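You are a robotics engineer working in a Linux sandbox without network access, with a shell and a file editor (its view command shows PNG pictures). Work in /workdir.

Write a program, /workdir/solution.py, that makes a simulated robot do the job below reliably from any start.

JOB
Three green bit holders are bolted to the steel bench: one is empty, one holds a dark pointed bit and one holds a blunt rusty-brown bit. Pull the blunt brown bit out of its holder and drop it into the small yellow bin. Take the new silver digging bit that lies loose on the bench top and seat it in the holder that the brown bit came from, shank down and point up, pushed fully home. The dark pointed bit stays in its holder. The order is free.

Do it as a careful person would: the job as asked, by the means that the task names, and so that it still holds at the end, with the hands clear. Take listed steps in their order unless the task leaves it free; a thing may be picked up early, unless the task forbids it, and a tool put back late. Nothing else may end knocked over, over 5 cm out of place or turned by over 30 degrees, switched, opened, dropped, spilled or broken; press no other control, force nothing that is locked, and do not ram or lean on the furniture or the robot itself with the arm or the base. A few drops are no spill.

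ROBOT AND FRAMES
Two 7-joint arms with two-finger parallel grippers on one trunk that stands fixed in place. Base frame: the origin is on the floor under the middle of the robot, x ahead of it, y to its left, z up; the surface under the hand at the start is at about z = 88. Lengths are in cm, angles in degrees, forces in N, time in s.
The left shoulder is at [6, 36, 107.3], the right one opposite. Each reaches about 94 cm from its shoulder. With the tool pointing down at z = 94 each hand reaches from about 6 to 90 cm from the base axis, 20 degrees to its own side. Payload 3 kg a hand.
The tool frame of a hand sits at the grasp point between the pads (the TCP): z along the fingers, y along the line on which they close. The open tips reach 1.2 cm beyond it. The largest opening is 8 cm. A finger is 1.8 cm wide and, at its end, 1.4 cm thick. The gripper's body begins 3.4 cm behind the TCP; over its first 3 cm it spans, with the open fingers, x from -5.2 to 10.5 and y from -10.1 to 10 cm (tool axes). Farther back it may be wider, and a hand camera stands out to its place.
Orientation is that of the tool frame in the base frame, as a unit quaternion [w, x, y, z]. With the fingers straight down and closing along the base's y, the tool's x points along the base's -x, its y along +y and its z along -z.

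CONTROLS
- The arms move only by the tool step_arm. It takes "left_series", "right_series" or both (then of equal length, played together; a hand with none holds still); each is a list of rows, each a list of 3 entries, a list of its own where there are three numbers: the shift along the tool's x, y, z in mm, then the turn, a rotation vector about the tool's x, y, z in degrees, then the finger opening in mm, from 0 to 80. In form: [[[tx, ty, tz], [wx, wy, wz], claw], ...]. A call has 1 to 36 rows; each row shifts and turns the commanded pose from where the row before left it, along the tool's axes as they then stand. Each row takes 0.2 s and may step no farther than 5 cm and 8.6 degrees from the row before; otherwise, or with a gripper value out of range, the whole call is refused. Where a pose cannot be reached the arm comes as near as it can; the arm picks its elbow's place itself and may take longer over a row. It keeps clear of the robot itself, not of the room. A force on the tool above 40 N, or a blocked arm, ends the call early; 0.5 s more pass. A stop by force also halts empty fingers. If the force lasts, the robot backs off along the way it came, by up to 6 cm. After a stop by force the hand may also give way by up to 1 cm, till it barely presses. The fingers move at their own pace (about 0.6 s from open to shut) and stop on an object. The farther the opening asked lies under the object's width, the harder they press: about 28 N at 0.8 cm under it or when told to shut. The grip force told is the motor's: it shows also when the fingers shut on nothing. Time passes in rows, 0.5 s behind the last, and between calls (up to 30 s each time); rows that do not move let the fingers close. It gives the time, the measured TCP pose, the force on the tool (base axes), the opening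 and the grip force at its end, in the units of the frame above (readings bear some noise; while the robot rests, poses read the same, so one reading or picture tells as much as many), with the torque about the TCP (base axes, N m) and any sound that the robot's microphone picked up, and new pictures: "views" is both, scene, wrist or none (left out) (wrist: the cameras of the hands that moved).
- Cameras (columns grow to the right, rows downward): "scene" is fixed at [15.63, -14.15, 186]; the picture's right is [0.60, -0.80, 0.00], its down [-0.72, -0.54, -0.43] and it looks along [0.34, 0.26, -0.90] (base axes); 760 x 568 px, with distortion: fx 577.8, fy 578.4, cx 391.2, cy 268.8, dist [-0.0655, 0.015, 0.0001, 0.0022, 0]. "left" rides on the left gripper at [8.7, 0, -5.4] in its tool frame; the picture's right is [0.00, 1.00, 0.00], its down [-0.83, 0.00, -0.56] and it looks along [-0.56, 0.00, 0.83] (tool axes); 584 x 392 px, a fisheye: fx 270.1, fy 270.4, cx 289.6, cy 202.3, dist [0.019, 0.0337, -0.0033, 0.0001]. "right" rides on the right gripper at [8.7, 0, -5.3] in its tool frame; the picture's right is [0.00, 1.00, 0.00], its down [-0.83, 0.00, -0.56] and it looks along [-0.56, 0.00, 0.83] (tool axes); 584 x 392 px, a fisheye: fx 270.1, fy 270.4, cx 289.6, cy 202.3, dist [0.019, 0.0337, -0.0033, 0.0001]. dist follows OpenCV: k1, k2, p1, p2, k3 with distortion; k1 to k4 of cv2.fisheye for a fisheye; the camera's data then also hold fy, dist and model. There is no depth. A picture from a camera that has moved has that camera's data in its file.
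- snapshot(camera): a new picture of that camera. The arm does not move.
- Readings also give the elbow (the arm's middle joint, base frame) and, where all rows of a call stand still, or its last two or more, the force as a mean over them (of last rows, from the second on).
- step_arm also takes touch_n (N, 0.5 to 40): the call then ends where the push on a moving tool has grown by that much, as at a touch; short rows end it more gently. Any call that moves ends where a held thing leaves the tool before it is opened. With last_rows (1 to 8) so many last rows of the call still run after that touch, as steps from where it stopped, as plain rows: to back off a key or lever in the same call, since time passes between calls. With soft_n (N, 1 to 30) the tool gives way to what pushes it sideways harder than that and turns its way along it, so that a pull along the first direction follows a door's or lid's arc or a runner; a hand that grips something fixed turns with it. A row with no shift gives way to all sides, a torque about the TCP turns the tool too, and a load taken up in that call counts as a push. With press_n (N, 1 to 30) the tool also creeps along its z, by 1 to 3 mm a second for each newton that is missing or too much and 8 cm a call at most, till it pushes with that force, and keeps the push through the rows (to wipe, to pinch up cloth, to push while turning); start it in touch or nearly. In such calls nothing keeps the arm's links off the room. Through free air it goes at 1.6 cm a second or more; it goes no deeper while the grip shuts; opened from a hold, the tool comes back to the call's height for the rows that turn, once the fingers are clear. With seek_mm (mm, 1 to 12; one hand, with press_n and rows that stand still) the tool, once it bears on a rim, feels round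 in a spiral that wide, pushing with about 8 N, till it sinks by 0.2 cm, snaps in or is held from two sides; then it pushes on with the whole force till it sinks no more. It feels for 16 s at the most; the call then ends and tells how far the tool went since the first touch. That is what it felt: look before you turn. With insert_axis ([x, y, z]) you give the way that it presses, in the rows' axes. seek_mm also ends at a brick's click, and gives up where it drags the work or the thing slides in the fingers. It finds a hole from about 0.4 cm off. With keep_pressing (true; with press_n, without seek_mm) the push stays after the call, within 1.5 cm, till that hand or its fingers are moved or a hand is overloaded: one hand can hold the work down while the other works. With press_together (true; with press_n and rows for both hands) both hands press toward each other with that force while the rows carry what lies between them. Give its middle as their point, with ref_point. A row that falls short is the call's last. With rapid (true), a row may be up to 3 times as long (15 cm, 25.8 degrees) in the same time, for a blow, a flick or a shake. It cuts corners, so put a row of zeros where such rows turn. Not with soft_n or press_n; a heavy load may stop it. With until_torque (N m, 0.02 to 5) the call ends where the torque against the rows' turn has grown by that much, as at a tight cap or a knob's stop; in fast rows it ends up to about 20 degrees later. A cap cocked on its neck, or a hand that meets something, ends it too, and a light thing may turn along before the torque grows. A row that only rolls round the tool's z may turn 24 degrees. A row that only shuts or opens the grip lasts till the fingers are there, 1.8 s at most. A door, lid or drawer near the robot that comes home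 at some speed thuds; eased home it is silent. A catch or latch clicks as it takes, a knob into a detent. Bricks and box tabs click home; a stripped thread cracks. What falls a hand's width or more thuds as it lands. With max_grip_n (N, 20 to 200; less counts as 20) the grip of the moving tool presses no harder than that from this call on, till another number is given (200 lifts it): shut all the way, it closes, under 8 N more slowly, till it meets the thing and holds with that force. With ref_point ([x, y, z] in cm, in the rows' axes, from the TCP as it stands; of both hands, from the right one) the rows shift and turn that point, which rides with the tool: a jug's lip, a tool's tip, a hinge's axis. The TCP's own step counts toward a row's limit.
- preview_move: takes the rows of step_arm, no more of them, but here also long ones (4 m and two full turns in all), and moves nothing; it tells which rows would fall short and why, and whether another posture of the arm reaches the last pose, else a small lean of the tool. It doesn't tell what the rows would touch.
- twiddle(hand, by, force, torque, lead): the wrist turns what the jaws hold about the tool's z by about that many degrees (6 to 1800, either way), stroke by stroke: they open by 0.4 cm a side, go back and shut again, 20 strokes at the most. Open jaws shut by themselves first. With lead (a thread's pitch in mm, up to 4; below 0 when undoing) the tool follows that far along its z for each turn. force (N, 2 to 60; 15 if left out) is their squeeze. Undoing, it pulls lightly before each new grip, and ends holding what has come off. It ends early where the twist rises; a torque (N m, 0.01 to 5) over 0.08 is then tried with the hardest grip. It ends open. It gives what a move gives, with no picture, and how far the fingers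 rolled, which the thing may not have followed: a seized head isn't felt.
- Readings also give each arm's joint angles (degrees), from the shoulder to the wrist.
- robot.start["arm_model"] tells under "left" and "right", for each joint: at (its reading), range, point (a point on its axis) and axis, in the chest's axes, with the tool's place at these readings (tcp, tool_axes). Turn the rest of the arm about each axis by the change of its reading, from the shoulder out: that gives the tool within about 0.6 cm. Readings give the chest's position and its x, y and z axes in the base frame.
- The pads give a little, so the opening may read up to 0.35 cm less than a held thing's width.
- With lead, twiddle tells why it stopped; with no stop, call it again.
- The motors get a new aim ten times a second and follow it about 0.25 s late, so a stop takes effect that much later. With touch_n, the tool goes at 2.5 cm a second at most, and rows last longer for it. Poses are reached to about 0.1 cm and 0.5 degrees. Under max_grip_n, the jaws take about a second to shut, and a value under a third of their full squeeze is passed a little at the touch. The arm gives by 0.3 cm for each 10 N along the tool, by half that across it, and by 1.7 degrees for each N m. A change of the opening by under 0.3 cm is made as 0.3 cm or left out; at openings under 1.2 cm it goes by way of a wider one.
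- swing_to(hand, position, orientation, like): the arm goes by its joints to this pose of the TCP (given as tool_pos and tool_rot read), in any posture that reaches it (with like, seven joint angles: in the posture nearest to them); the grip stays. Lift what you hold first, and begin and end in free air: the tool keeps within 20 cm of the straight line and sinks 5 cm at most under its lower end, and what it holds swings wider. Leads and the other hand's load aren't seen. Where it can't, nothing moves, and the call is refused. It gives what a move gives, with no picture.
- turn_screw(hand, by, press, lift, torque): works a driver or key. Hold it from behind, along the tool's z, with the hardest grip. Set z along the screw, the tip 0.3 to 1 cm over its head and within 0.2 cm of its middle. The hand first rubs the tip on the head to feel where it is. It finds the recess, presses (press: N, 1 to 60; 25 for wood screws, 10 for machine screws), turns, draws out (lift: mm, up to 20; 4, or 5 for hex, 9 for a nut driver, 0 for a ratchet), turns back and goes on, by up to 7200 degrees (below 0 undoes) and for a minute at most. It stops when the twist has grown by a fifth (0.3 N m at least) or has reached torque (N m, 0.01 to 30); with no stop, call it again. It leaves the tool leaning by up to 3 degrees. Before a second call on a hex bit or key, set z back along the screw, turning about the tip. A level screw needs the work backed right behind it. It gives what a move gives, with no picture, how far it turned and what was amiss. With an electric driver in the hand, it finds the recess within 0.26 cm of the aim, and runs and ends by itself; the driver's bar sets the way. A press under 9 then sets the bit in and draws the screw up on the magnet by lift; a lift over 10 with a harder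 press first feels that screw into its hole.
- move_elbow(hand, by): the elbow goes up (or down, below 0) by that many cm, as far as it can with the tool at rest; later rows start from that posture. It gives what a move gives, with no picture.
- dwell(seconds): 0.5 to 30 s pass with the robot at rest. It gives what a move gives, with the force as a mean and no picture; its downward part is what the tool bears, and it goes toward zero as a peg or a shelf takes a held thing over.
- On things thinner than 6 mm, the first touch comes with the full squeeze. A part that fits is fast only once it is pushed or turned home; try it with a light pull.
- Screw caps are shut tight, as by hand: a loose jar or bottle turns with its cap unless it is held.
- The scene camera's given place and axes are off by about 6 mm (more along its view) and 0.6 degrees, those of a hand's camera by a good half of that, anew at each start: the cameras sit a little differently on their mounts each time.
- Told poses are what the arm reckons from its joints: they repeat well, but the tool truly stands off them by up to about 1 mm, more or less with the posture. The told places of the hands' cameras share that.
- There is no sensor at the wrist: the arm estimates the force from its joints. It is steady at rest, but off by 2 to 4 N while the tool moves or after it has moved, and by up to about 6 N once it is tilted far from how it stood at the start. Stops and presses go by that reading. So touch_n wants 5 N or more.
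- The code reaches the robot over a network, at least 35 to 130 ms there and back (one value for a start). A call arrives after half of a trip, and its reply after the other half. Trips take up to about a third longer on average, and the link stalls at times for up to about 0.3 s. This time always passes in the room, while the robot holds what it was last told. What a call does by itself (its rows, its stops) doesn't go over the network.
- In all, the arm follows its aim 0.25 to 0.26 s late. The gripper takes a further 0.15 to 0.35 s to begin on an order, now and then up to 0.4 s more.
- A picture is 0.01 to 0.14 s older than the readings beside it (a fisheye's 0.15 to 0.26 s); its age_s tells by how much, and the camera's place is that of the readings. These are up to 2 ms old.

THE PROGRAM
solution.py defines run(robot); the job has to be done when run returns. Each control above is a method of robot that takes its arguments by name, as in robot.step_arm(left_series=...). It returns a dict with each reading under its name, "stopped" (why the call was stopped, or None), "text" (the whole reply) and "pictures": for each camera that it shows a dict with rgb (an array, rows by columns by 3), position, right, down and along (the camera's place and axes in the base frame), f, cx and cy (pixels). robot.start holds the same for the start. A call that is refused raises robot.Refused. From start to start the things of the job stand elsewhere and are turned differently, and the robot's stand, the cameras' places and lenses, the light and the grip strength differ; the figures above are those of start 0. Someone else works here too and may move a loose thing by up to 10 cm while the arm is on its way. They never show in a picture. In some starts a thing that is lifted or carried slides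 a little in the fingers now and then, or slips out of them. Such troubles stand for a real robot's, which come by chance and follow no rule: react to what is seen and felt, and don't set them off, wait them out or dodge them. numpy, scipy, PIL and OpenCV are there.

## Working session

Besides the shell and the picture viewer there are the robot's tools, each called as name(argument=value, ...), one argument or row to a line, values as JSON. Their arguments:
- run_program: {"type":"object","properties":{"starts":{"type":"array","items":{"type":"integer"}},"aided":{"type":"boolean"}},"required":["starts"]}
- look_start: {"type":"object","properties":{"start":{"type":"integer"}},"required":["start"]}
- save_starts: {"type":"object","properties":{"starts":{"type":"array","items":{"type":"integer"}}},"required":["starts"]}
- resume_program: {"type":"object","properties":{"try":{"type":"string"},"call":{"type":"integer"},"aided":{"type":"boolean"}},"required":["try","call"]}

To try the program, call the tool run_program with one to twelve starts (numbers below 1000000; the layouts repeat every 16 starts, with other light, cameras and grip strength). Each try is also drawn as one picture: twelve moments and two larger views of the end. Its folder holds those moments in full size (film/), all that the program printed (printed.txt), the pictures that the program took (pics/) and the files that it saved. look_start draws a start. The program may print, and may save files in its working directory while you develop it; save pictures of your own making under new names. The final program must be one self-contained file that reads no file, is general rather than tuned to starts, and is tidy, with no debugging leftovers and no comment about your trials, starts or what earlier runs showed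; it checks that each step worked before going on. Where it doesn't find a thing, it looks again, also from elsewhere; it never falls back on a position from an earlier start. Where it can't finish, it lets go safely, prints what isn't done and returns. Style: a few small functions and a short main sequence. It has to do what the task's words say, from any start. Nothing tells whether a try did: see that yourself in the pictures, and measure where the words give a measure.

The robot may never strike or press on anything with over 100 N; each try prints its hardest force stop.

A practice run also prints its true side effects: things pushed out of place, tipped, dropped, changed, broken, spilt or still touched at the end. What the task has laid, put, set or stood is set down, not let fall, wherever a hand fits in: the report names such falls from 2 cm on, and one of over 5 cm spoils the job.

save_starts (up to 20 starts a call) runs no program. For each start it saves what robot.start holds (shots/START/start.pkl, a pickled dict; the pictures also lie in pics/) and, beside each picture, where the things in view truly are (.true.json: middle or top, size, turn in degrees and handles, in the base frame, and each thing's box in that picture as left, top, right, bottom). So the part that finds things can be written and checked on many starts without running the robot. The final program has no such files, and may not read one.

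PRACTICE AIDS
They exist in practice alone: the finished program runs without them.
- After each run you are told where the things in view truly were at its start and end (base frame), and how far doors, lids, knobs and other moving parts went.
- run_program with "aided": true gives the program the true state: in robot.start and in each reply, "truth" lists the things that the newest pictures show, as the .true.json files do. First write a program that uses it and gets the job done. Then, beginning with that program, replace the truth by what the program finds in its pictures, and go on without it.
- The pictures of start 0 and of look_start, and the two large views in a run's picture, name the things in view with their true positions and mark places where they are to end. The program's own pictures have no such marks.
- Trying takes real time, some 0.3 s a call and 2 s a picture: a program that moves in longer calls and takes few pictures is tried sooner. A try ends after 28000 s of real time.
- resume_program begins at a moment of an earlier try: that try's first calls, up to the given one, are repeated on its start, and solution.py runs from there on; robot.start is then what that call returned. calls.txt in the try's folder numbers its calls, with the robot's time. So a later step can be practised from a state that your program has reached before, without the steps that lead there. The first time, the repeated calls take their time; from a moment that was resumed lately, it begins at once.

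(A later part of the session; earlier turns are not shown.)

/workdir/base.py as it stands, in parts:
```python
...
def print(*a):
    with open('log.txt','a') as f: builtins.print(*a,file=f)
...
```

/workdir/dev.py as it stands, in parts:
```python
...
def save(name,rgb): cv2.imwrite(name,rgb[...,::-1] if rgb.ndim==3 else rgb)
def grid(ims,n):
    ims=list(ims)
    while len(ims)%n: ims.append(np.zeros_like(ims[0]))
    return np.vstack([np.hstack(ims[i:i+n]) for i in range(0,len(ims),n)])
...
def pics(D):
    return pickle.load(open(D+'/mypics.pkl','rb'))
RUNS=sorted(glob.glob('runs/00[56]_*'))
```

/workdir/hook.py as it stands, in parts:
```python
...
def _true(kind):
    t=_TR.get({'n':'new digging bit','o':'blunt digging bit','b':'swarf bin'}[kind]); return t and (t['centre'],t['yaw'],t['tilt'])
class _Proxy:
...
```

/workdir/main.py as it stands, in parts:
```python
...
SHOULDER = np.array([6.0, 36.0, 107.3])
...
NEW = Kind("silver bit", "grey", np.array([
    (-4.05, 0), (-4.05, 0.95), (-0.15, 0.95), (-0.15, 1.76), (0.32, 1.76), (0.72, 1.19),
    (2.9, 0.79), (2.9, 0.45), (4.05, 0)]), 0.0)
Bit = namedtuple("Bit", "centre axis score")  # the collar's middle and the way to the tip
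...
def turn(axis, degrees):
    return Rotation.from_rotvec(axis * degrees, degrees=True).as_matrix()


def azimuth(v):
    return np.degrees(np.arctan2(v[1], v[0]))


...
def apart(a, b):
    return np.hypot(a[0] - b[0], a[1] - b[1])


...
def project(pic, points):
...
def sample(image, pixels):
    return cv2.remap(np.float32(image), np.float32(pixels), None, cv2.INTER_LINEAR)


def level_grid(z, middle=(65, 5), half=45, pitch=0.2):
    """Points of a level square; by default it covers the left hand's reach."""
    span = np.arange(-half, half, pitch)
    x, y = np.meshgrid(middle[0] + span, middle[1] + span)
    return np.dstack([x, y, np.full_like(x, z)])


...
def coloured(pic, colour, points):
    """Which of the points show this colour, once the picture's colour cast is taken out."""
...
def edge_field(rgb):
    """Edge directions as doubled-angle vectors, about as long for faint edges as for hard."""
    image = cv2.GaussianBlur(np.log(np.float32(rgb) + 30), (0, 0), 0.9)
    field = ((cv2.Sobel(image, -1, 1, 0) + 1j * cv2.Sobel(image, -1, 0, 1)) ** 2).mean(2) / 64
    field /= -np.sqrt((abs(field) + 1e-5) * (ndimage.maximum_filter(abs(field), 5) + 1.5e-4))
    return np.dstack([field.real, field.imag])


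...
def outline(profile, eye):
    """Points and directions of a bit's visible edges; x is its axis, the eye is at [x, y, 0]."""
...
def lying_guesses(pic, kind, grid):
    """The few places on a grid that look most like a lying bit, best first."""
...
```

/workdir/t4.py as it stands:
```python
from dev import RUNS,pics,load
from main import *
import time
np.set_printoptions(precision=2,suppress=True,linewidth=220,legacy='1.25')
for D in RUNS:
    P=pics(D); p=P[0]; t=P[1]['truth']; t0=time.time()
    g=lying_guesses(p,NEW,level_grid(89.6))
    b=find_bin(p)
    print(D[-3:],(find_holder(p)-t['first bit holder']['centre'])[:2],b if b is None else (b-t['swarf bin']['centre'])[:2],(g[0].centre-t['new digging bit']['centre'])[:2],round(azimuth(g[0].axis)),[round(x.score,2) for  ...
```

```bash
cd /workdir && cat vis.py && cat t3.py && python3 t4.py
```

```text
import cv2
import numpy as np
from scipy import ndimage
from scipy.optimize import least_squares
from scipy.spatial.transform import Rotation
from dev import project
X,Y,Z=np.eye(3)
def unit(v): return v/np.linalg.norm(v,axis=-1,keepdims=True)
def rays(pic,px):
    K=np.array([[pic['f'],0,pic['cx']],[0,pic['fy'],pic['cy']],[0,0,1]])
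    und=cv2.fisheye.undistortPoints if pic['model']=='fisheye' else cv2.undistortPoints
    n=und(np.asarray(px,float).reshape(-1,1,2),K,np.asarray(pic['dist'],float)).reshape(-1,2)
    return unit(n[:,:1]*pic['right']+n[:,1:]*pic['down']+pic['along'])
def on_plane(pic,px,z):
    d=rays(pic,px); return pic['position']+d*(z-pic['position'][2])/d[:,2:]
def hsv(pic):
    rgb=cv2.GaussianBlur(pic['rgb'].astype(np.float32),(0,0),.7)+1
    hi,lo=rgb.max(2),rgb.min(2)
    grey=rgb[(hi>50)&(hi<240)&(lo>.75*hi)]
    cast=np.median(grey/grey.mean(1,keepdims=True),axis=0)
    return cv2.split(cv2.cvtColor(rgb/cast/256,cv2.COLOR_RGB2HSV))
COLOURS={"green":(90,128,.42,1),"brown":(13,27,.36,.66),"yellow":(35,50,.66,1)}
def colour_mask(pic,name):
    h,s,v=hsv(pic); h0,h1,s0,s1=COLOURS[name]
    return (h>h0)&(h<h1)&(s>s0)&(s<=s1)&(v>.08)
def blobs(mask,least):
    lab,n=ndimage.label(mask)
    sizes=np.bincount(lab.ravel())
    return [lab==i for i in range(1,n+1) if sizes[i]>=least]
def bolt_heads(pic,z):
    h,s,v=hsv(pic); green=colour_mask(pic,'green')
    found=[]
    for b in blobs(ndimage.binary_fill_holes(green)&~green,30):
        px=np.argwhere(b)[:,::-1]; P=on_plane(pic,px,z)
        if np.median(s[b])<.2 and np.median(v[b])>.3 and .9<np.ptp(P,axis=0).max()<2.: found.append(px.mean(0))
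    return np.array(found).reshape(-1,2)
def remount(pic,m):
    A=np.array([pic['right'],pic['down'],pic['along']]); B=Rotation.from_rotvec(m[3:]).as_matrix().T@A
    return dict(pic,position=pic['position']+m[:3]@A,right=B[0],down=B[1],along=B[2])
def calibrate(pics,z):
    pts,obs=[],[]
    for pic in pics:
        px=bolt_heads(pic,z); idx=[]
        if not len(px): continue
        P=on_plane(pic,px,z)
        if pts:
            d=(np.array(pts)[None]-P[:,None]).reshape(-1,3); d=d[np.linalg.norm(d,axis=1)<3]
            P=P+max(d,key=lambda e:np.sum(np.linalg.norm(d-e,axis=1)<.5)-.1*np.linalg.norm(e),default=0)
        for p in P:
            near=[i for i,q in enumerate(pts) if np.linalg.norm(p-q)<.9]
            if not near: pts.append(p)
            idx.append(near[0] if near else len(pts)-1)
        obs.append((pic,idx,px))
    def res(x):
        B=np.c_[x[7:].reshape(-1,2),np.full(len(pts),x[6])]
        return np.concatenate([(project(remount(p,x[:6]),B[i])-px).ravel()/1.5 for p,i,px in obs]+[x[:3]/.35,x[3:6]/.006,[(x[6]-89.33)*ZW]])
    r=least_squares(res,np.r_[np.zeros(6),z,np.array(pts)[:,:2].ravel()],loss='soft_l1')
    return r.x[:6],np.c_[r.x[7:].reshape(-1,2),np.full(len(pts),r.x[6])],np.sqrt(np.mean(r.fun**2))*1.5,[len(o[1]) for o in obs]

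NEW=np.array([(0,0),(0,.8),(.2,.97),(3.5,.97),(3.5,1.7),(4.1,1.7),(4.8,1.2),(6.9,.75),(6.9,.55),(8.2,0)])-[3.8,0]
OLD=np.array([(0,0),(0,.8),(.2,.97),(3.5,.97),(3.5,1.7),(4.1,1.7),(4.8,1.2),(6.4,.9),(6.4,0)])-[3.8,0]
def samples(profile,step=.15):
    out=[]
    for a,b in zip(profile[:-1],profile[1:]):
        L=np.linalg.norm(b-a); n=int(np.ceil(L/step))
        if b[0]-a[0]>.3:
            for t in (np.arange(n)+.5)/n: out.append([*(a+t*(b-a)),(a[1]-b[1])/L,(b[0]-a[0])/L])
    return np.array(out)
def outline(profile,view,dist):
    """local coords: x along axis, y toward eye, z sideways"""
    eye=dist*np.array([view,np.sqrt(max(1-view**2,1e-6)),0])
    s,r,ns,nr=samples(profile).T
    c=(r*nr-(eye[0]-s)*ns)/(eye[1]*nr); ok=abs(c)<1
    s,r,ns,nr,c=[np.tile(a[ok],2) for a in(s,r,ns,nr,c)]; sn=np.sqrt(1-c*c)*np.repeat([1,-1],ok.sum())
    P=[np.c_[s,r*c,r*sn]]; T=[np.c_[nr,-ns*c,-ns*sn]]
    for a,(s,r),b in zip(profile[:-2],profile[1:-1],profile[2:]):
        u,v=unit((s,r)-a),unit(b-(s,r))
        if u[0]*v[1]-u[1]*v[0]>0: continue
        f=np.arange(0,2*np.pi,.15/r); p=np.c_[np.full(len(f),s),r*np.cos(f),r*np.sin(f)]
        e=eye-p; er=e[:,1]*np.cos(f)+e[:,2]*np.sin(f)
        rim=np.maximum(er*u[0]-e[:,0]*u[1],er*v[0]-e[:,0]*v[1])>0
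        P.append(p[rim]); T.append(np.c_[0*f,-np.sin(f),np.cos(f)][rim])
    P,T=np.vstack(P),np.vstack(T)
    Q=P[:,None]+unit(eye-P)[:,None]*np.arange(.1,6,.1)[:,None]
    hid=(np.hypot(Q[...,1],Q[...,2])<np.interp(Q[...,0],*profile.T)-.02).any(1)
    return P[~hid],T[~hid]
def frames(eye,c,a):
    side=unit(np.cross(a,eye-c)); return np.stack([a,np.cross(side,a),side],-2)
def draw(pic,profile,c,a,half=None,size=360):
    e=pic['position']-c; P,T=outline(profile,unit(e)@a,np.linalg.norm(e)); uv=project(pic,c+P@frames(pic['position'],c,a))
    m=(uv.max(0)+uv.min(0))/2; half=half or np.ptp(uv,axis=0).max()*.62; k=size/2/half
    im=cv2.warpAffine(pic['rgb'],np.array([[k,0,size/2-k*m[0]],[0,k,size/2-k*m[1]]]),(size,size),flags=cv2.INTER_CUBIC)
    im=(255*(im/255)**.7).astype(np.uint8)
    for q in (uv-m)*k+size/2: cv2.circle(im,tuple(int(round(x)) for x in q),1,(255,0,255),-1)
    return im
def axis_of(t):
    y,k=np.radians(t['yaw']-90),np.radians(t['tilt']); return np.array([np.cos(y)*np.sin(k),np.sin(y)*np.sin(k),np.cos(k)])
def calibrated(D):
    from dev import pics
    P=pics(D); m,B,_,_=calibrate([p for p in P if p.get('tag')=='holder'],89.3)
    return [remount(p,m) if p['cam']=='left' else p for p in P],B
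def edge_field(rgb):
    im=cv2.GaussianBlur(np.log(rgb.astype(np.float32)+30),(0,0),.9)
    g=cv2.Sobel(im,-1,1,0)/8+1j*cv2.Sobel(im,-1,0,1)/8
    f=(g*g).mean(2)
    return f/np.sqrt((abs(f)+1e-5)*(ndimage.maximum_filter(abs(f),5)+1.5e-4))
def sample(f,uv):
    uv=uv.astype(np.float32)
    r=cv2.remap(f,uv[...,0],uv[...,1],cv2.INTER_LINEAR); return r[...,0]+1j*r[...,1]
def two(f,blur=0):
    f=np.dstack([f.real,f.imag]).astype(np.float32)
    return cv2.GaussianBlur(f,(0,0),blur) if blur else f
def score(pic,f,P,T,c,a):
    F=frames(pic['position'],c,a); W=c[:,None]+P@F
    uv=project(pic,W); t=project(pic,W+.01*T@F)-uv; t=t[...,0]+1j*t[...,1]
    return -(sample(f,uv)*np.conj(t/abs(t))**2).real.mean(1)
ZW=30
NEW=np.array([(-4.05,0),(-4.05,.96),(-.17,.97),(-.17,1.75),(.32,1.75),(.78,1.2),(2.88,.8),(2.88,.47),(4.07,0)])
OLD=np.array([(-4.15,0),(-4.15,.96),(-.32,.97),(-.32,1.75),(.33,1.75),(.95,1.3),(1.95,.95),(1.95,0)])
def fit(pics,profile,c,a,shift,lean,n=400,above=-9,prior=.004,seed=0):
    rng=np.random.default_rng(seed); fields=[edge_field(p['rgb']) for p in pics]
    x=np.zeros((1,6))
    def pose(x): return c+x[:,:3]@shift,unit(a+x[:,3:]@lean)
    for spread in (1,.5,.35,.25,.17,.12,.08,.05,.03):
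        c0,a0=[v[0] for v in pose(x)]
        x=np.vstack([x,x[rng.integers(len(x),size=n)]+spread*rng.normal(size=(n,6))]); s=0
        for p,f in zip(pics,fields):
            e=p['position']-c0; d=np.linalg.norm(e); P,T=outline(profile,e@a0/d,d); k=P[:,0]>above
            s=s+score(p,two(f,max(.8,.3*spread*abs(shift).max()*p['f']/d)),P[k],T[k],*pose(x))/len(pics)
        o=np.argsort(prior*s.max()/.4*(x*x).sum(1)-s)[:20]; x=x[o]
    return pose(x)[0][0],pose(x)[1][0],s[o[0]]
from dev import *
from vis import *
np.set_printoptions(precision=2,suppress=True,linewidth=220)
for D in RUNS:
    P=pics(D); h=np.array(P[1]['truth']['first bit holder']['centre']); _,B,_,_=calibrate(P[1:6],89.3)
    obs=[]
    for i in (1,2,3,4,5,6,20,23,24,27,28):
        px=bolt_heads(P[i],89.3)
        if not len(px): continue
        d=np.linalg.norm(on_plane(P[i],px,89.3)[:,None]-B[None],axis=2); k=d.min(1)<1
        if k.any(): obs.append((P[i],d.argmin(1)[k],px[k]))
    for fw in(1e-6,.03):
        def res(x):
            Q=np.c_[x[8:].reshape(-1,2),np.full(len(B),x[6])]
            return np.concatenate([(project(dict(remount(p,x[:6]),f=p['f']*(1+x[7]),fy=p['fy']*(1+x[7])),Q[i])-px).ravel()/.7 for p,i,px in obs]+[x[:3]/.35,x[3:6]/.006,[x[7]/fw]])
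        r=least_squares(res,np.r_[np.zeros(6),89.3,0,B[:,:2].ravel()],loss='soft_l1',x_scale='jac')
        print(D[-3:],len(obs),r.x[:3],np.degrees(r.x[3:6]),'z',r.x[6].round(2),'f%',(100*r.x[7]).round(2),'rms',(.7*np.sqrt(np.mean(r.fun**2))).round(2),end=' || ')
    print(P[1]['f'])
print(B-h)
rt1 [-0.09 -0.13] [-0.38  0.55] [-10.   65.9] 160 [0.15, 0.15, 0.15, 0.14] [26.8 -9.4] [0.12, 0.11, 0.1, 0.1] [[52.0, -19.0], [34.0, 2.0]] 1.7
t14 [-0.83 -0.22] [-0.42 -0.64] [10.6 55.9] 160 [0.15, 0.15, 0.15, 0.15] [48.  26.6] [0.11, 0.1, 0.09, 0.09] [[63.0, -15.0], [42.0, 7.0]] 1.7
rt2 [ 0.27 -0.14] [0.51 0.31] [55.8 37.7] 88 [0.16, 0.15, 0.15, 0.15] [ 26.  -13.8] [0.1, 0.09, 0.08] [[54.0, -9.0], [33.0, 12.0]] 1.6
rt3 [0.15 0.18] [ 0.24 -0.23] [50.8 59.3] 88 [0.17, 0.16, 0.16, 0.15] [109.8  47.8] [0.11, 0.1, 0.1, 0.09] [[57.0, -14.0], [39.0, 7.0]] 1.7
t10 [-0.  0.] [0.36 0.04] [-8.6 35.3] 88 [0.17, 0.16, 0.15, 0.15] [44.6 47.4] [0.11, 0.1, 0.1, 0.1] [[53.0, -19.0], [33.0, 3.0]] 1.7
t11 [-0.53  1.09] [-1.2  1.8] [  3.8 -27.5] 16 [0.15, 0.15, 0.15, 0.15] [ 76.  -35.4] [0.11, 0.11, 0.11, 0.09] [[52.0, -8.0], [33.0, 13.0]] 1.7
rt4 [-0.15 -0.55] [-0.21 -0.79] [ 0.6 -0.7] -88 [0.15, 0.14, 0.14, 0.14] [26.8 -4.4] [0.12, 0.1, 0.1, 0.1] [[52.0, -14.0], [33.0, 6.0]] 1.7
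rt5 [1.35 1.92] [1.6 1.7] [-10.   50.5] 88 [0.17, 0.16, 0.15, 0.15] [46.2 27.8] [0.14, 0.14, 0.11, 0.08] [[54.0, -7.0], [35.0, 14.0]] 1.7
rt6 [ 0.26 -0.68] [-0.15 -0.25] [-10.   -4.7] 96 [0.16, 0.15, 0.15, 0.15] [ 78.6 -22.2] [0.1, 0.1, 0.09, 0.09] [[59.0, -14.0], [37.0, 6.0]] 1.7
rt7 [ 1.43 -0.72] [ 2.12 -0.51] [-9.  14.5] 56 [0.16, 0.15, 0.15, 0.15] [ 32.  -39.6] [0.12, 0.11, 0.1, 0.09] [[60.0, -14.0], [96.0, 14.0], [40.0, 6.0]] 1.7
rt8 [ 0.28 -0.6 ] [ 0.26 -1.28] [ 44.  -19.5] 160 [0.16, 0.15, 0.14, 0.14] [ 36.2 -19.8] [0.1, 0.09, 0.09, 0.08] [[53.0, -14.0], [34.0, 6.0]] 1.7
rt9 [-0.91  0.04] [-1.11 -0.06] [ 3.4 51.1] -40 [0.15, 0.15, 0.15, 0.14] [54.  38.6] [0.11, 0.11, 0.1, 0.09] [[53.0, -14.0], [31.0, 8.0]] 1.7
```

View /workdir/start0/pics/000_scene.png

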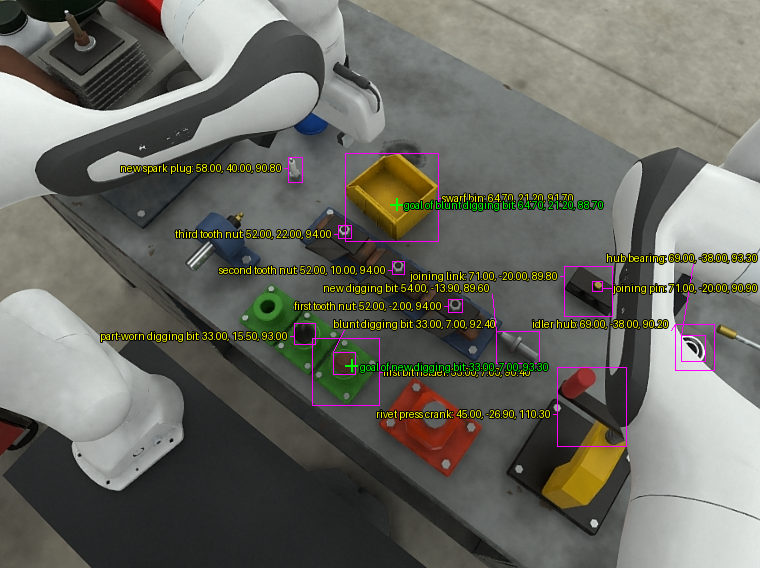

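```bash
cd /workdir && cat > t5.py <<'E'
from dev import RUNS,pics,load,save,grid as G
from main import *
np.set_printoptions(precision=2,suppress=True,linewidth=220,legacy='1.25')
ims=[]
for D in RUNS:
    P=pics(D); p=P[0]; t=P[1]['truth']['new digging bit']
    g=level_grid(89.6,t['centre'],9)
    im=sample(p['rgb'],project(p,g)).astype(np.uint8)
    f=edge_field(im); m=coloured(p,'grey',g)
    big=cv2.resize(im,None,fx=3,fy=3,interpolation=cv2.INTER_CUBIC)
    gs=lying_guesses(p,NEW,g)
    print([(b.centre-t['centre'],round(azimuth(b.axis)),round(b.score,2)) for b in gs[:2]])
    pts,_=outline(NEW.profile,100*Y)
    a=gs[0].axis; fr=np.array([a,Z,np.cross(a,Z)])
    q=((gs[0].centre+pts@fr)-g[0,0])[:,:2]/.2*3+1
    b2=big.copy()
    for u in q: cv2.circle(b2,(int(u[0]),int(u[1])),0,(255,0,255),-1)
    e=np.dstack([np.clip(np.hypot(*np.moveaxis(f,2,0))*255,0,255)]*3).astype(np.uint8); e[...,0]=np.where(m,e[...,0],160)
    ims.append(np.hstack([b2,cv2.resize(e,None,fx=3,fy=3)]))
save('v/a.png',G(ims,3))
E
python3 t5.py
```

```text
[(array([ 1. , -0.4,  0. ]), -88, 0.14), (array([-4.8,  3.2,  0. ]), 88, 0.13)]
[(array([-1. , -5.2,  0. ]), -88, 0.15), (array([-0. , -0.6,  0. ]), -88, 0.14)]
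[(array([ 0.4, -4.6,  0. ]), -88, 0.15), (array([-6.4, -9. ,  0. ]), 88, 0.14)]
[(array([-1. , -4.6,  0. ]), -88, 0.13), (array([-6.4, -6. ,  0. ]), -152, 0.13)]
[(array([ 0.8, -0. ,  0. ]), -88, 0.15), (array([1.6, 2.4, 0. ]), 160, 0.13)]
[(array([-1.2, -3.4,  0. ]), -80, 0.13), (array([-6.6, -5. ,  0. ]), -152, 0.13)]
[(array([ 0.6, -0.6,  0. ]), -88, 0.15), (array([-1.2, -5.2,  0. ]), -88, 0.13)]
[(array([ 0.2, -2.8,  0. ]), -88, 0.13), (array([-5.2, -3.8,  0. ]), -152, 0.13)]
[(array([-5.6, -6.6,  0. ]), -152, 0.15), (array([-6.4, -9. ,  0. ]), 88, 0.15)]
[(array([-5.8, -5.8,  0. ]), -64, 0.14), (array([-9. , -4.6,  0. ]), -96, 0.13)]
[(array([ 1.2, -0.8,  0. ]), -88, 0.14), (array([-0.2, -5.4,  0. ]), -88, 0.13)]
[(array([1.2, 2.4, 0. ]), 160, 0.14), (array([-0.8, -0.2,  0. ]), 88, 0.14)]
```

View /workdir/v/a.png

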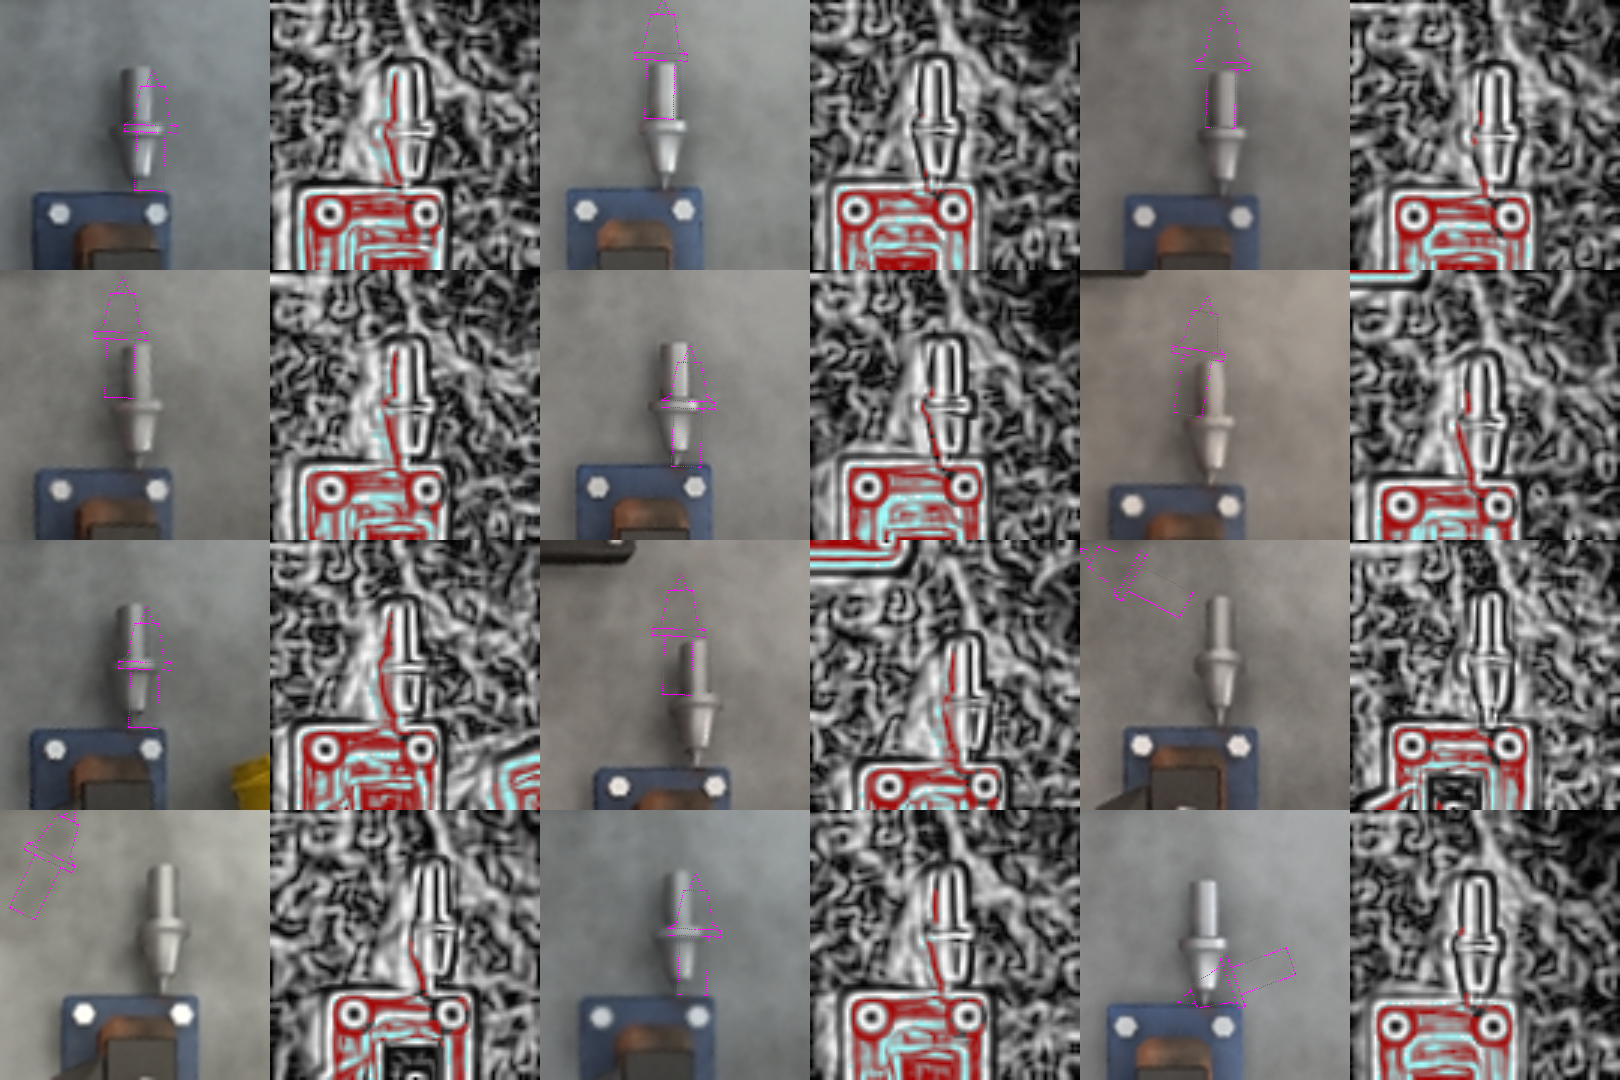

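```bash
cd /workdir && cat > t5.py <<'E'
from dev import RUNS,pics,load,save,grid as G
from main import *
import sys,time,itertools
np.set_printoptions(precision=2,suppress=True,linewidth=220,legacy='1.25')
def relief(image,S):
    return cv2.GaussianBlur(image,(0,0),.8)-cv2.GaussianBlur(image,(0,0),S)
def guesses(pic,kind,grid,S,K,FL):
    colour=np.float32(coloured(pic,kind.colour,grid))
    image=np.log(sample(pic['rgb'],project(pic,grid)).mean(2)+30) if kind is NEW else colour*.5
    image=np.tanh(relief(image,S)/K)
    cells=level_grid(0,(0,0),6.1)+[.1,.1,0]
    axes=[turn(Z,a)@X for a in range(0,360,10)]; scores=[]
    for axis in axes:
        r=np.interp(cells@axis,*kind.profile.T)+1e-6
        shade=np.sqrt(np.clip(1-(cells@np.cross(Z,axis)/r)**2,0,1))*(r>1e-3)
        st=relief(np.float32(shade),S); st/=np.linalg.norm(st)
        win=np.float32(ndimage.binary_dilation(shade>0,iterations=4))
        scores.append(cv2.filter2D(image,-1,st)/np.sqrt(cv2.filter2D(image**2+FL,-1,win)))
    top=np.max(scores,0)*(cv2.blur(colour,(9,9))>.5)
    peaks = np.argwhere((top == ndimage.maximum_filter(top, 25)) & (top > 0.08))
    return sorted((Bit(grid[i, j], axes[np.argmax([s[i, j] for s in scores])], top[i, j]) for i, j in peaks), key=lambda bit: -bit.score)[:4]
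if __name__=='__main__':
  data=[(pics(D)[0],pics(D)[1]['truth']['new digging bit']) for D in RUNS]
  for S,K,FL in itertools.product((2,3,5),(.06,.15),(.02,.1)):
    out=[]
    for p,t in data:
        gs=guesses(p,NEW,level_grid(89.6),S,K,FL)
        ok=[b for b in gs if apart(b.centre,t['centre'])<3.5]; bad=[b for b in gs if apart(b.centre,t['centre'])>=3.5]
        out.append((ok[0].score if ok else 0,bad[0].score,ok[0].axis[1]>.9 if ok else 0,*bad[0].centre[:2]))
    o=np.array(out); print(S,K,FL,'true',o[:,0].min().round(2),o[:,0].mean().round(2),'false',o[:,1].max().round(2),o[:,1].mean().round(2),'margin',(o[:,0]-o[:,1]).min().round(2),'dir',o[:,2].sum(),o[:4,3:].round().tolist())
E
python3 t5.py
```

```text
2 0.06 0.02 true 0.0 0.57 false 0.58 0.53 margin -0.52 dir 8.0 [[20.0, -17.0], [25.0, 44.0], [107.0, -34.0], [31.0, -19.0]]
2 0.06 0.1 true 0.44 0.55 false 0.54 0.48 margin -0.06 dir 9.0 [[20.0, -17.0], [25.0, 44.0], [107.0, -34.0], [31.0, -24.0]]
2 0.15 0.02 true 0.47 0.58 false 0.57 0.5 margin -0.04 dir 9.0 [[20.0, -17.0], [25.0, 44.0], [107.0, -34.0], [38.0, 42.0]]
2 0.15 0.1 true 0.0 0.4 false 0.5 0.44 margin -0.5 dir 8.0 [[20.0, -24.0], [25.0, 44.0], [107.0, -34.0], [38.0, 42.0]]
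3 0.06 0.02 true 0.0 0.6 false 0.72 0.66 margin -0.67 dir 8.0 [[20.0, -16.0], [87.0, -37.0], [107.0, -34.0], [31.0, 35.0]]
3 0.06 0.1 true 0.0 0.57 false 0.68 0.62 margin -0.64 dir 8.0 [[20.0, -16.0], [87.0, -37.0], [107.0, -34.0], [31.0, 35.0]]
3 0.15 0.02 true 0.0 0.66 false 0.71 0.63 margin -0.63 dir 8.0 [[20.0, -17.0], [25.0, 44.0], [107.0, -34.0], [31.0, 35.0]]
3 0.15 0.1 true 0.0 0.58 false 0.64 0.58 margin -0.58 dir 8.0 [[20.0, -17.0], [25.0, 44.0], [107.0, -34.0], [31.0, -24.0]]
5 0.06 0.02 true 0.0 0.47 false 0.86 0.77 margin -0.86 dir 7.0 [[20.0, -18.0], [84.0, -20.0], [22.0, 37.0], [110.0, 41.0]]
5 0.06 0.1 true 0.0 0.44 false 0.82 0.73 margin -0.82 dir 7.0 [[20.0, -18.0], [23.0, -39.0], [22.0, 37.0], [27.0, -21.0]]
5 0.15 0.02 true 0.0 0.59 false 0.86 0.76 margin -0.84 dir 9.0 [[20.0, -18.0], [107.0, 43.0], [22.0, 37.0], [27.0, -21.0]]
5 0.15 0.1 true 0.0 0.54 false 0.81 0.71 margin -0.78 dir 9.0 [[20.0, -18.0], [107.0, 43.0], [22.0, 37.0], [71.0, -40.0]]
```

```bash
cd /workdir && cat > t6.py <<'E'
from dev import RUNS,pics,load,save,grid as G
from main import *
ims=[]
for D in [RUNS[i] for i in (0,4,5,8)]:
    P=pics(D); p=P[0]
    g=level_grid(89.6)
    im=sample(p['rgb'],project(p,g))
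    L=cv2.GaussianBlur(np.log(im.mean(2)+10),(0,0),.7)
    disc=cv2.getStructuringElement(cv2.MORPH_ELLIPSE,(15,15))
    th=cv2.morphologyEx(L,cv2.MORPH_TOPHAT,disc)
    busy=np.sqrt(cv2.GaussianBlur((L-cv2.GaussianBlur(L,(0,0),2))**2,(0,0),1.5))
    f=lambda a:np.dstack([np.clip(a*255,0,255).astype(np.uint8)]*3)
    ims.append(np.vstack([im.astype(np.uint8),f(th*2.5),f(busy*12)]))
save('v/a.png',G(ims,4))
E
python3 t6.py
```

```text
(no output)
```

View /workdir/v/a.png

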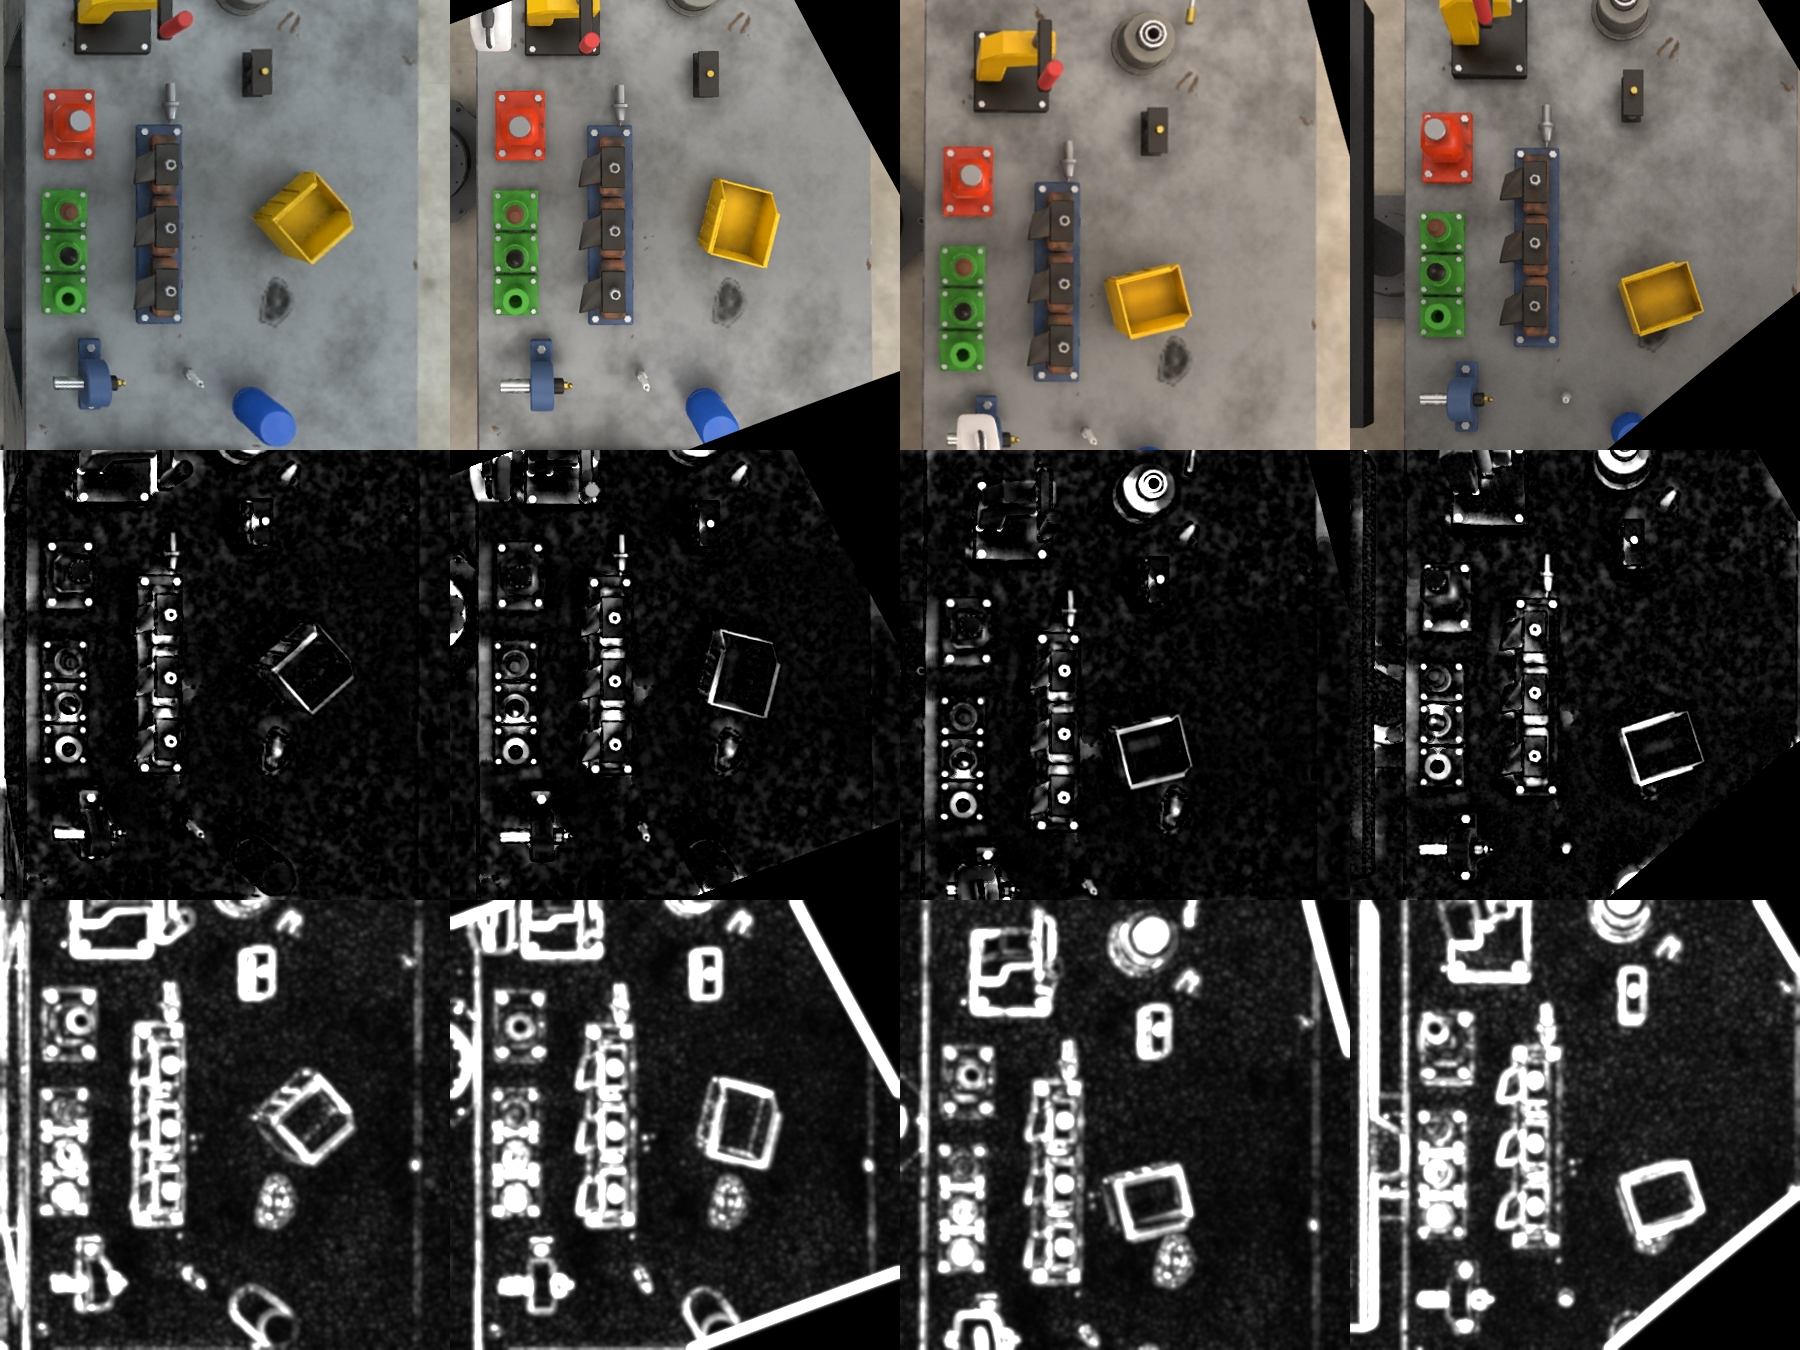

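```bash
cd /workdir && cat > t5.py <<'E'
from dev import RUNS,pics,load,save,grid as G
from main import *
import sys,time,itertools
np.set_printoptions(precision=2,suppress=True,linewidth=220,legacy='1.25')
def guesses(pic,kind,grid,W,K,D):
    image=np.float32(coloured(pic,kind.colour,grid))
    if kind is NEW:
        L=cv2.GaussianBlur(np.log(sample(pic['rgb'],project(pic,grid)).mean(2)+10),(0,0),.7)
        th=cv2.morphologyEx(L,cv2.MORPH_TOPHAT,cv2.getStructuringElement(cv2.MORPH_ELLIPSE,(15,15)))
        image*=np.clip((th-.05)/K,0,1)
    cells=level_grid(0,(0,0),7.1)+[.1,.1,0]
    axes=[turn(Z,a)@X for a in range(0,360,10)]; scores=[]
    for axis in axes:
        shape=abs(cells@np.cross(Z,axis))<W*np.interp(cells@axis,*kind.profile.T)
        win=np.float32(ndimage.binary_dilation(shape,iterations=D))
        scores.append(cv2.filter2D(image,-1,np.float32(shape))/np.sqrt(shape.sum()*(cv2.filter2D(image**2,-1,win)+15)))
    top=np.max(scores,0)
    peaks = np.argwhere((top == ndimage.maximum_filter(top, 25)) & (top > 0.08))
    return sorted((Bit(grid[i, j], axes[np.argmax([s[i, j] for s in scores])], top[i, j]) for i, j in peaks), key=lambda bit: -bit.score)[:14]
if __name__=='__main__':
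  data=[(pics(D)[0],pics(D)[1]['truth']['new digging bit']) for D in RUNS]
  for S,K,FL in itertools.product((.6,.75,1),(.1,.2,.4),(6,12)):
    out=[]
    for p,t in data:
        gs=guesses(p,NEW,level_grid(89.6),S,K,FL)
        ok=[b for b in gs if apart(b.centre,t['centre'])<3.5]; bad=[b for b in gs if apart(b.centre,t['centre'])>=3.5 and b.centre[0]>t['centre'][0]-26 and apart(b.centre,SHOULDER)<85]
        out.append((ok[0].score if ok else 0,bad[0].score,ok[0].axis[1]>.9 if ok else 0,*bad[0].centre[:2]))
    o=np.array(out); print(S,K,FL,'true',o[:,0].min().round(2),o[:,0].mean().round(2),'false',o[:,1].max().round(2),o[:,1].mean().round(2),'margin',(o[:,0]-o[:,1]).min().round(2),'dir',o[:,2].sum(),o[np.argsort(-o[:,1])][:4,3:].round().tolist())
E
python3 t5.py
```

```text
0.6 0.1 6 true 0.8 0.84 false 0.84 0.73 margin -0.02 dir 12.0 [[30.0, 50.0], [51.0, -34.0], [33.0, -7.0], [57.0, -4.0]]
0.6 0.1 12 true 0.74 0.78 false 0.82 0.7 margin -0.05 dir 12.0 [[30.0, 50.0], [33.0, -7.0], [51.0, -35.0], [33.0, 47.0]]
0.6 0.2 6 true 0.79 0.84 false 0.79 0.74 margin 0.03 dir 12.0 [[51.0, -34.0], [34.0, 43.0], [30.0, 50.0], [46.0, 38.0]]
0.6 0.2 12 true 0.74 0.79 false 0.76 0.72 margin 0.0 dir 12.0 [[33.0, -7.0], [30.0, 50.0], [34.0, 37.0], [33.0, 47.0]]
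0.6 0.4 6 true 0.73 0.79 false 0.81 0.74 margin -0.06 dir 12.0 [[34.0, 43.0], [51.0, -36.0], [40.0, 42.0], [50.0, 48.0]]
0.6 0.4 12 true 0.66 0.74 false 0.8 0.73 margin -0.09 dir 10.0 [[34.0, 43.0], [40.0, 42.0], [34.0, 37.0], [33.0, 47.0]]
0.75 0.1 6 true 0.76 0.83 false 0.85 0.77 margin -0.04 dir 12.0 [[30.0, 49.0], [33.0, -7.0], [51.0, -34.0], [39.0, 42.0]]
0.75 0.1 12 true 0.7 0.78 false 0.83 0.74 margin -0.07 dir 12.0 [[30.0, 50.0], [33.0, -7.0], [51.0, -35.0], [38.0, 42.0]]
0.75 0.2 6 true 0.0 0.75 false 0.82 0.78 margin -0.82 dir 11.0 [[34.0, 37.0], [46.0, 38.0], [39.0, 42.0], [34.0, 41.0]]
0.75 0.2 12 true 0.68 0.77 false 0.81 0.77 margin -0.11 dir 11.0 [[34.0, 37.0], [39.0, 42.0], [40.0, 40.0], [34.0, 40.0]]
0.75 0.4 6 true 0.66 0.75 false 0.83 0.79 margin -0.15 dir 12.0 [[34.0, 37.0], [33.0, 42.0], [40.0, 42.0], [34.0, 41.0]]
0.75 0.4 12 true 0.0 0.65 false 0.82 0.78 margin -0.82 dir 8.0 [[34.0, 37.0], [40.0, 40.0], [40.0, 42.0], [34.0, 41.0]]
1 0.1 6 true 0.0 0.7 false 0.88 0.8 margin -0.81 dir 11.0 [[33.0, -7.0], [33.0, 41.0], [46.0, 38.0], [32.0, 47.0]]
1 0.1 12 true 0.0 0.66 false 0.87 0.77 margin -0.79 dir 11.0 [[33.0, -7.0], [33.0, 41.0], [32.0, 47.0], [37.0, 40.0]]
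1 0.2 6 true 0.0 0.68 false 0.84 0.81 margin -0.83 dir 11.0 [[39.0, 40.0], [33.0, 41.0], [32.0, 47.0], [46.0, 38.0]]
1 0.2 12 true 0.0 0.65 false 0.84 0.8 margin -0.82 dir 11.0 [[39.0, 40.0], [33.0, 41.0], [32.0, 47.0], [34.0, 37.0]]
1 0.4 6 true 0.6 0.67 false 0.83 0.8 margin -0.23 dir 12.0 [[39.0, 40.0], [32.0, 47.0], [33.0, 41.0], [50.0, 48.0]]
1 0.4 12 true 0.0 0.59 false 0.83 0.79 margin -0.81 dir 9.0 [[39.0, 40.0], [32.0, 47.0], [33.0, 41.0], [34.0, 37.0]]
```

```bash
cd /workdir && cat > t5.py <<'E'
from dev import RUNS,pics,load,save,grid as G
from main import *
import sys,time,itertools
np.set_printoptions(precision=2,suppress=True,linewidth=220,legacy='1.25')
def guesses(pic,kind,grid,M,C,D,W=.6,K=.15):
    image=np.float32(coloured(pic,kind.colour,grid)); other=0
    if kind is NEW:
        g=sample(pic['rgb'],project(pic,grid)).mean(2)
        L=cv2.GaussianBlur(np.log(g+10),(0,0),.7)
        th=cv2.morphologyEx(L,cv2.MORPH_TOPHAT,cv2.getStructuringElement(cv2.MORPH_ELLIPSE,(15,15)))
        other=C*(1-image)
        image*=np.clip((th-.05)/K,0,1)*(g>M*cv2.medianBlur(np.uint8(g),101))
    cells=level_grid(0,(0,0),7.1)+[.1,.1,0]
    axes=[turn(Z,a)@X for a in range(0,360,10)]; scores=[]
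    for axis in axes:
        shape=abs(cells@np.cross(Z,axis))<W*np.interp(cells@axis,*kind.profile.T)
        win=np.float32(ndimage.binary_dilation(shape,iterations=D))
        scores.append(cv2.filter2D(image,-1,np.float32(shape))/np.sqrt(shape.sum()*(cv2.filter2D(image**2+other,-1,win)+15)))
    top=np.max(scores,0)
    peaks = np.argwhere((top == ndimage.maximum_filter(top, 25)) & (top > 0.08))
    return sorted((Bit(grid[i, j], axes[np.argmax([s[i, j] for s in scores])], top[i, j]) for i, j in peaks), key=lambda bit: -bit.score)[:14]
if __name__=='__main__':
  data=[(pics(D)[0],pics(D)[1]['truth']['new digging bit']) for D in RUNS]
  for S,K,FL in itertools.product((0,.85,.95),(0,.15,.4),(8,)):
    out=[]
    for p,t in data:
        gs=guesses(p,NEW,level_grid(89.6),S,K,FL)
        ok=[b for b in gs if apart(b.centre,t['centre'])<3.5]; bad=[b for b in gs if apart(b.centre,t['centre'])>=3.5 and b.centre[0]>t['centre'][0]-26 and apart(b.centre,SHOULDER)<85]
        out.append((ok[0].score if ok else 0,bad[0].score,ok[0].axis[1]>.9 if ok else 0,*bad[0].centre[:2]))
    o=np.array(out); print(S,K,FL,'true',o[:,0].min().round(2),o[:,0].mean().round(2),'false',o[:,1].max().round(2),o[:,1].mean().round(2),'margin',(o[:,0]-o[:,1]).min().round(2),'dir',o[:,2].sum(),o[np.argsort(-o[:,1])][:4,3:].round().tolist())
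E
python3 t5.py
```

```text
0 0 8 true 0.79 0.83 false 0.81 0.73 margin 0.0 dir 12.0 [[30.0, 50.0], [33.0, -7.0], [51.0, -35.0], [33.0, 47.0]]
0 0.15 8 true 0.74 0.8 false 0.81 0.71 margin -0.03 dir 12.0 [[30.0, 50.0], [33.0, -7.0], [32.0, 47.0], [46.0, 37.0]]
0 0.4 8 true 0.67 0.76 false 0.81 0.69 margin -0.09 dir 12.0 [[30.0, 50.0], [33.0, -7.0], [46.0, 37.0], [50.0, 48.0]]
0.85 0 8 true 0.8 0.85 false 0.81 0.73 margin 0.03 dir 12.0 [[30.0, 50.0], [51.0, -35.0], [33.0, -7.0], [33.0, 47.0]]
0.85 0.15 8 true 0.75 0.82 false 0.81 0.71 margin -0.01 dir 12.0 [[30.0, 50.0], [33.0, -7.0], [32.0, 47.0], [34.0, 37.0]]
0.85 0.4 8 true 0.68 0.77 false 0.81 0.69 margin -0.07 dir 12.0 [[30.0, 50.0], [33.0, -7.0], [46.0, 37.0], [50.0, 48.0]]
0.95 0 8 true 0.79 0.85 false 0.81 0.73 margin 0.04 dir 12.0 [[30.0, 50.0], [51.0, -34.0], [33.0, -7.0], [33.0, 47.0]]
0.95 0.15 8 true 0.73 0.82 false 0.81 0.71 margin -0.0 dir 12.0 [[30.0, 50.0], [33.0, -7.0], [32.0, 47.0], [46.0, 37.0]]
0.95 0.4 8 true 0.67 0.77 false 0.81 0.69 margin -0.06 dir 12.0 [[30.0, 50.0], [33.0, -7.0], [46.0, 37.0], [50.0, 48.0]]
```

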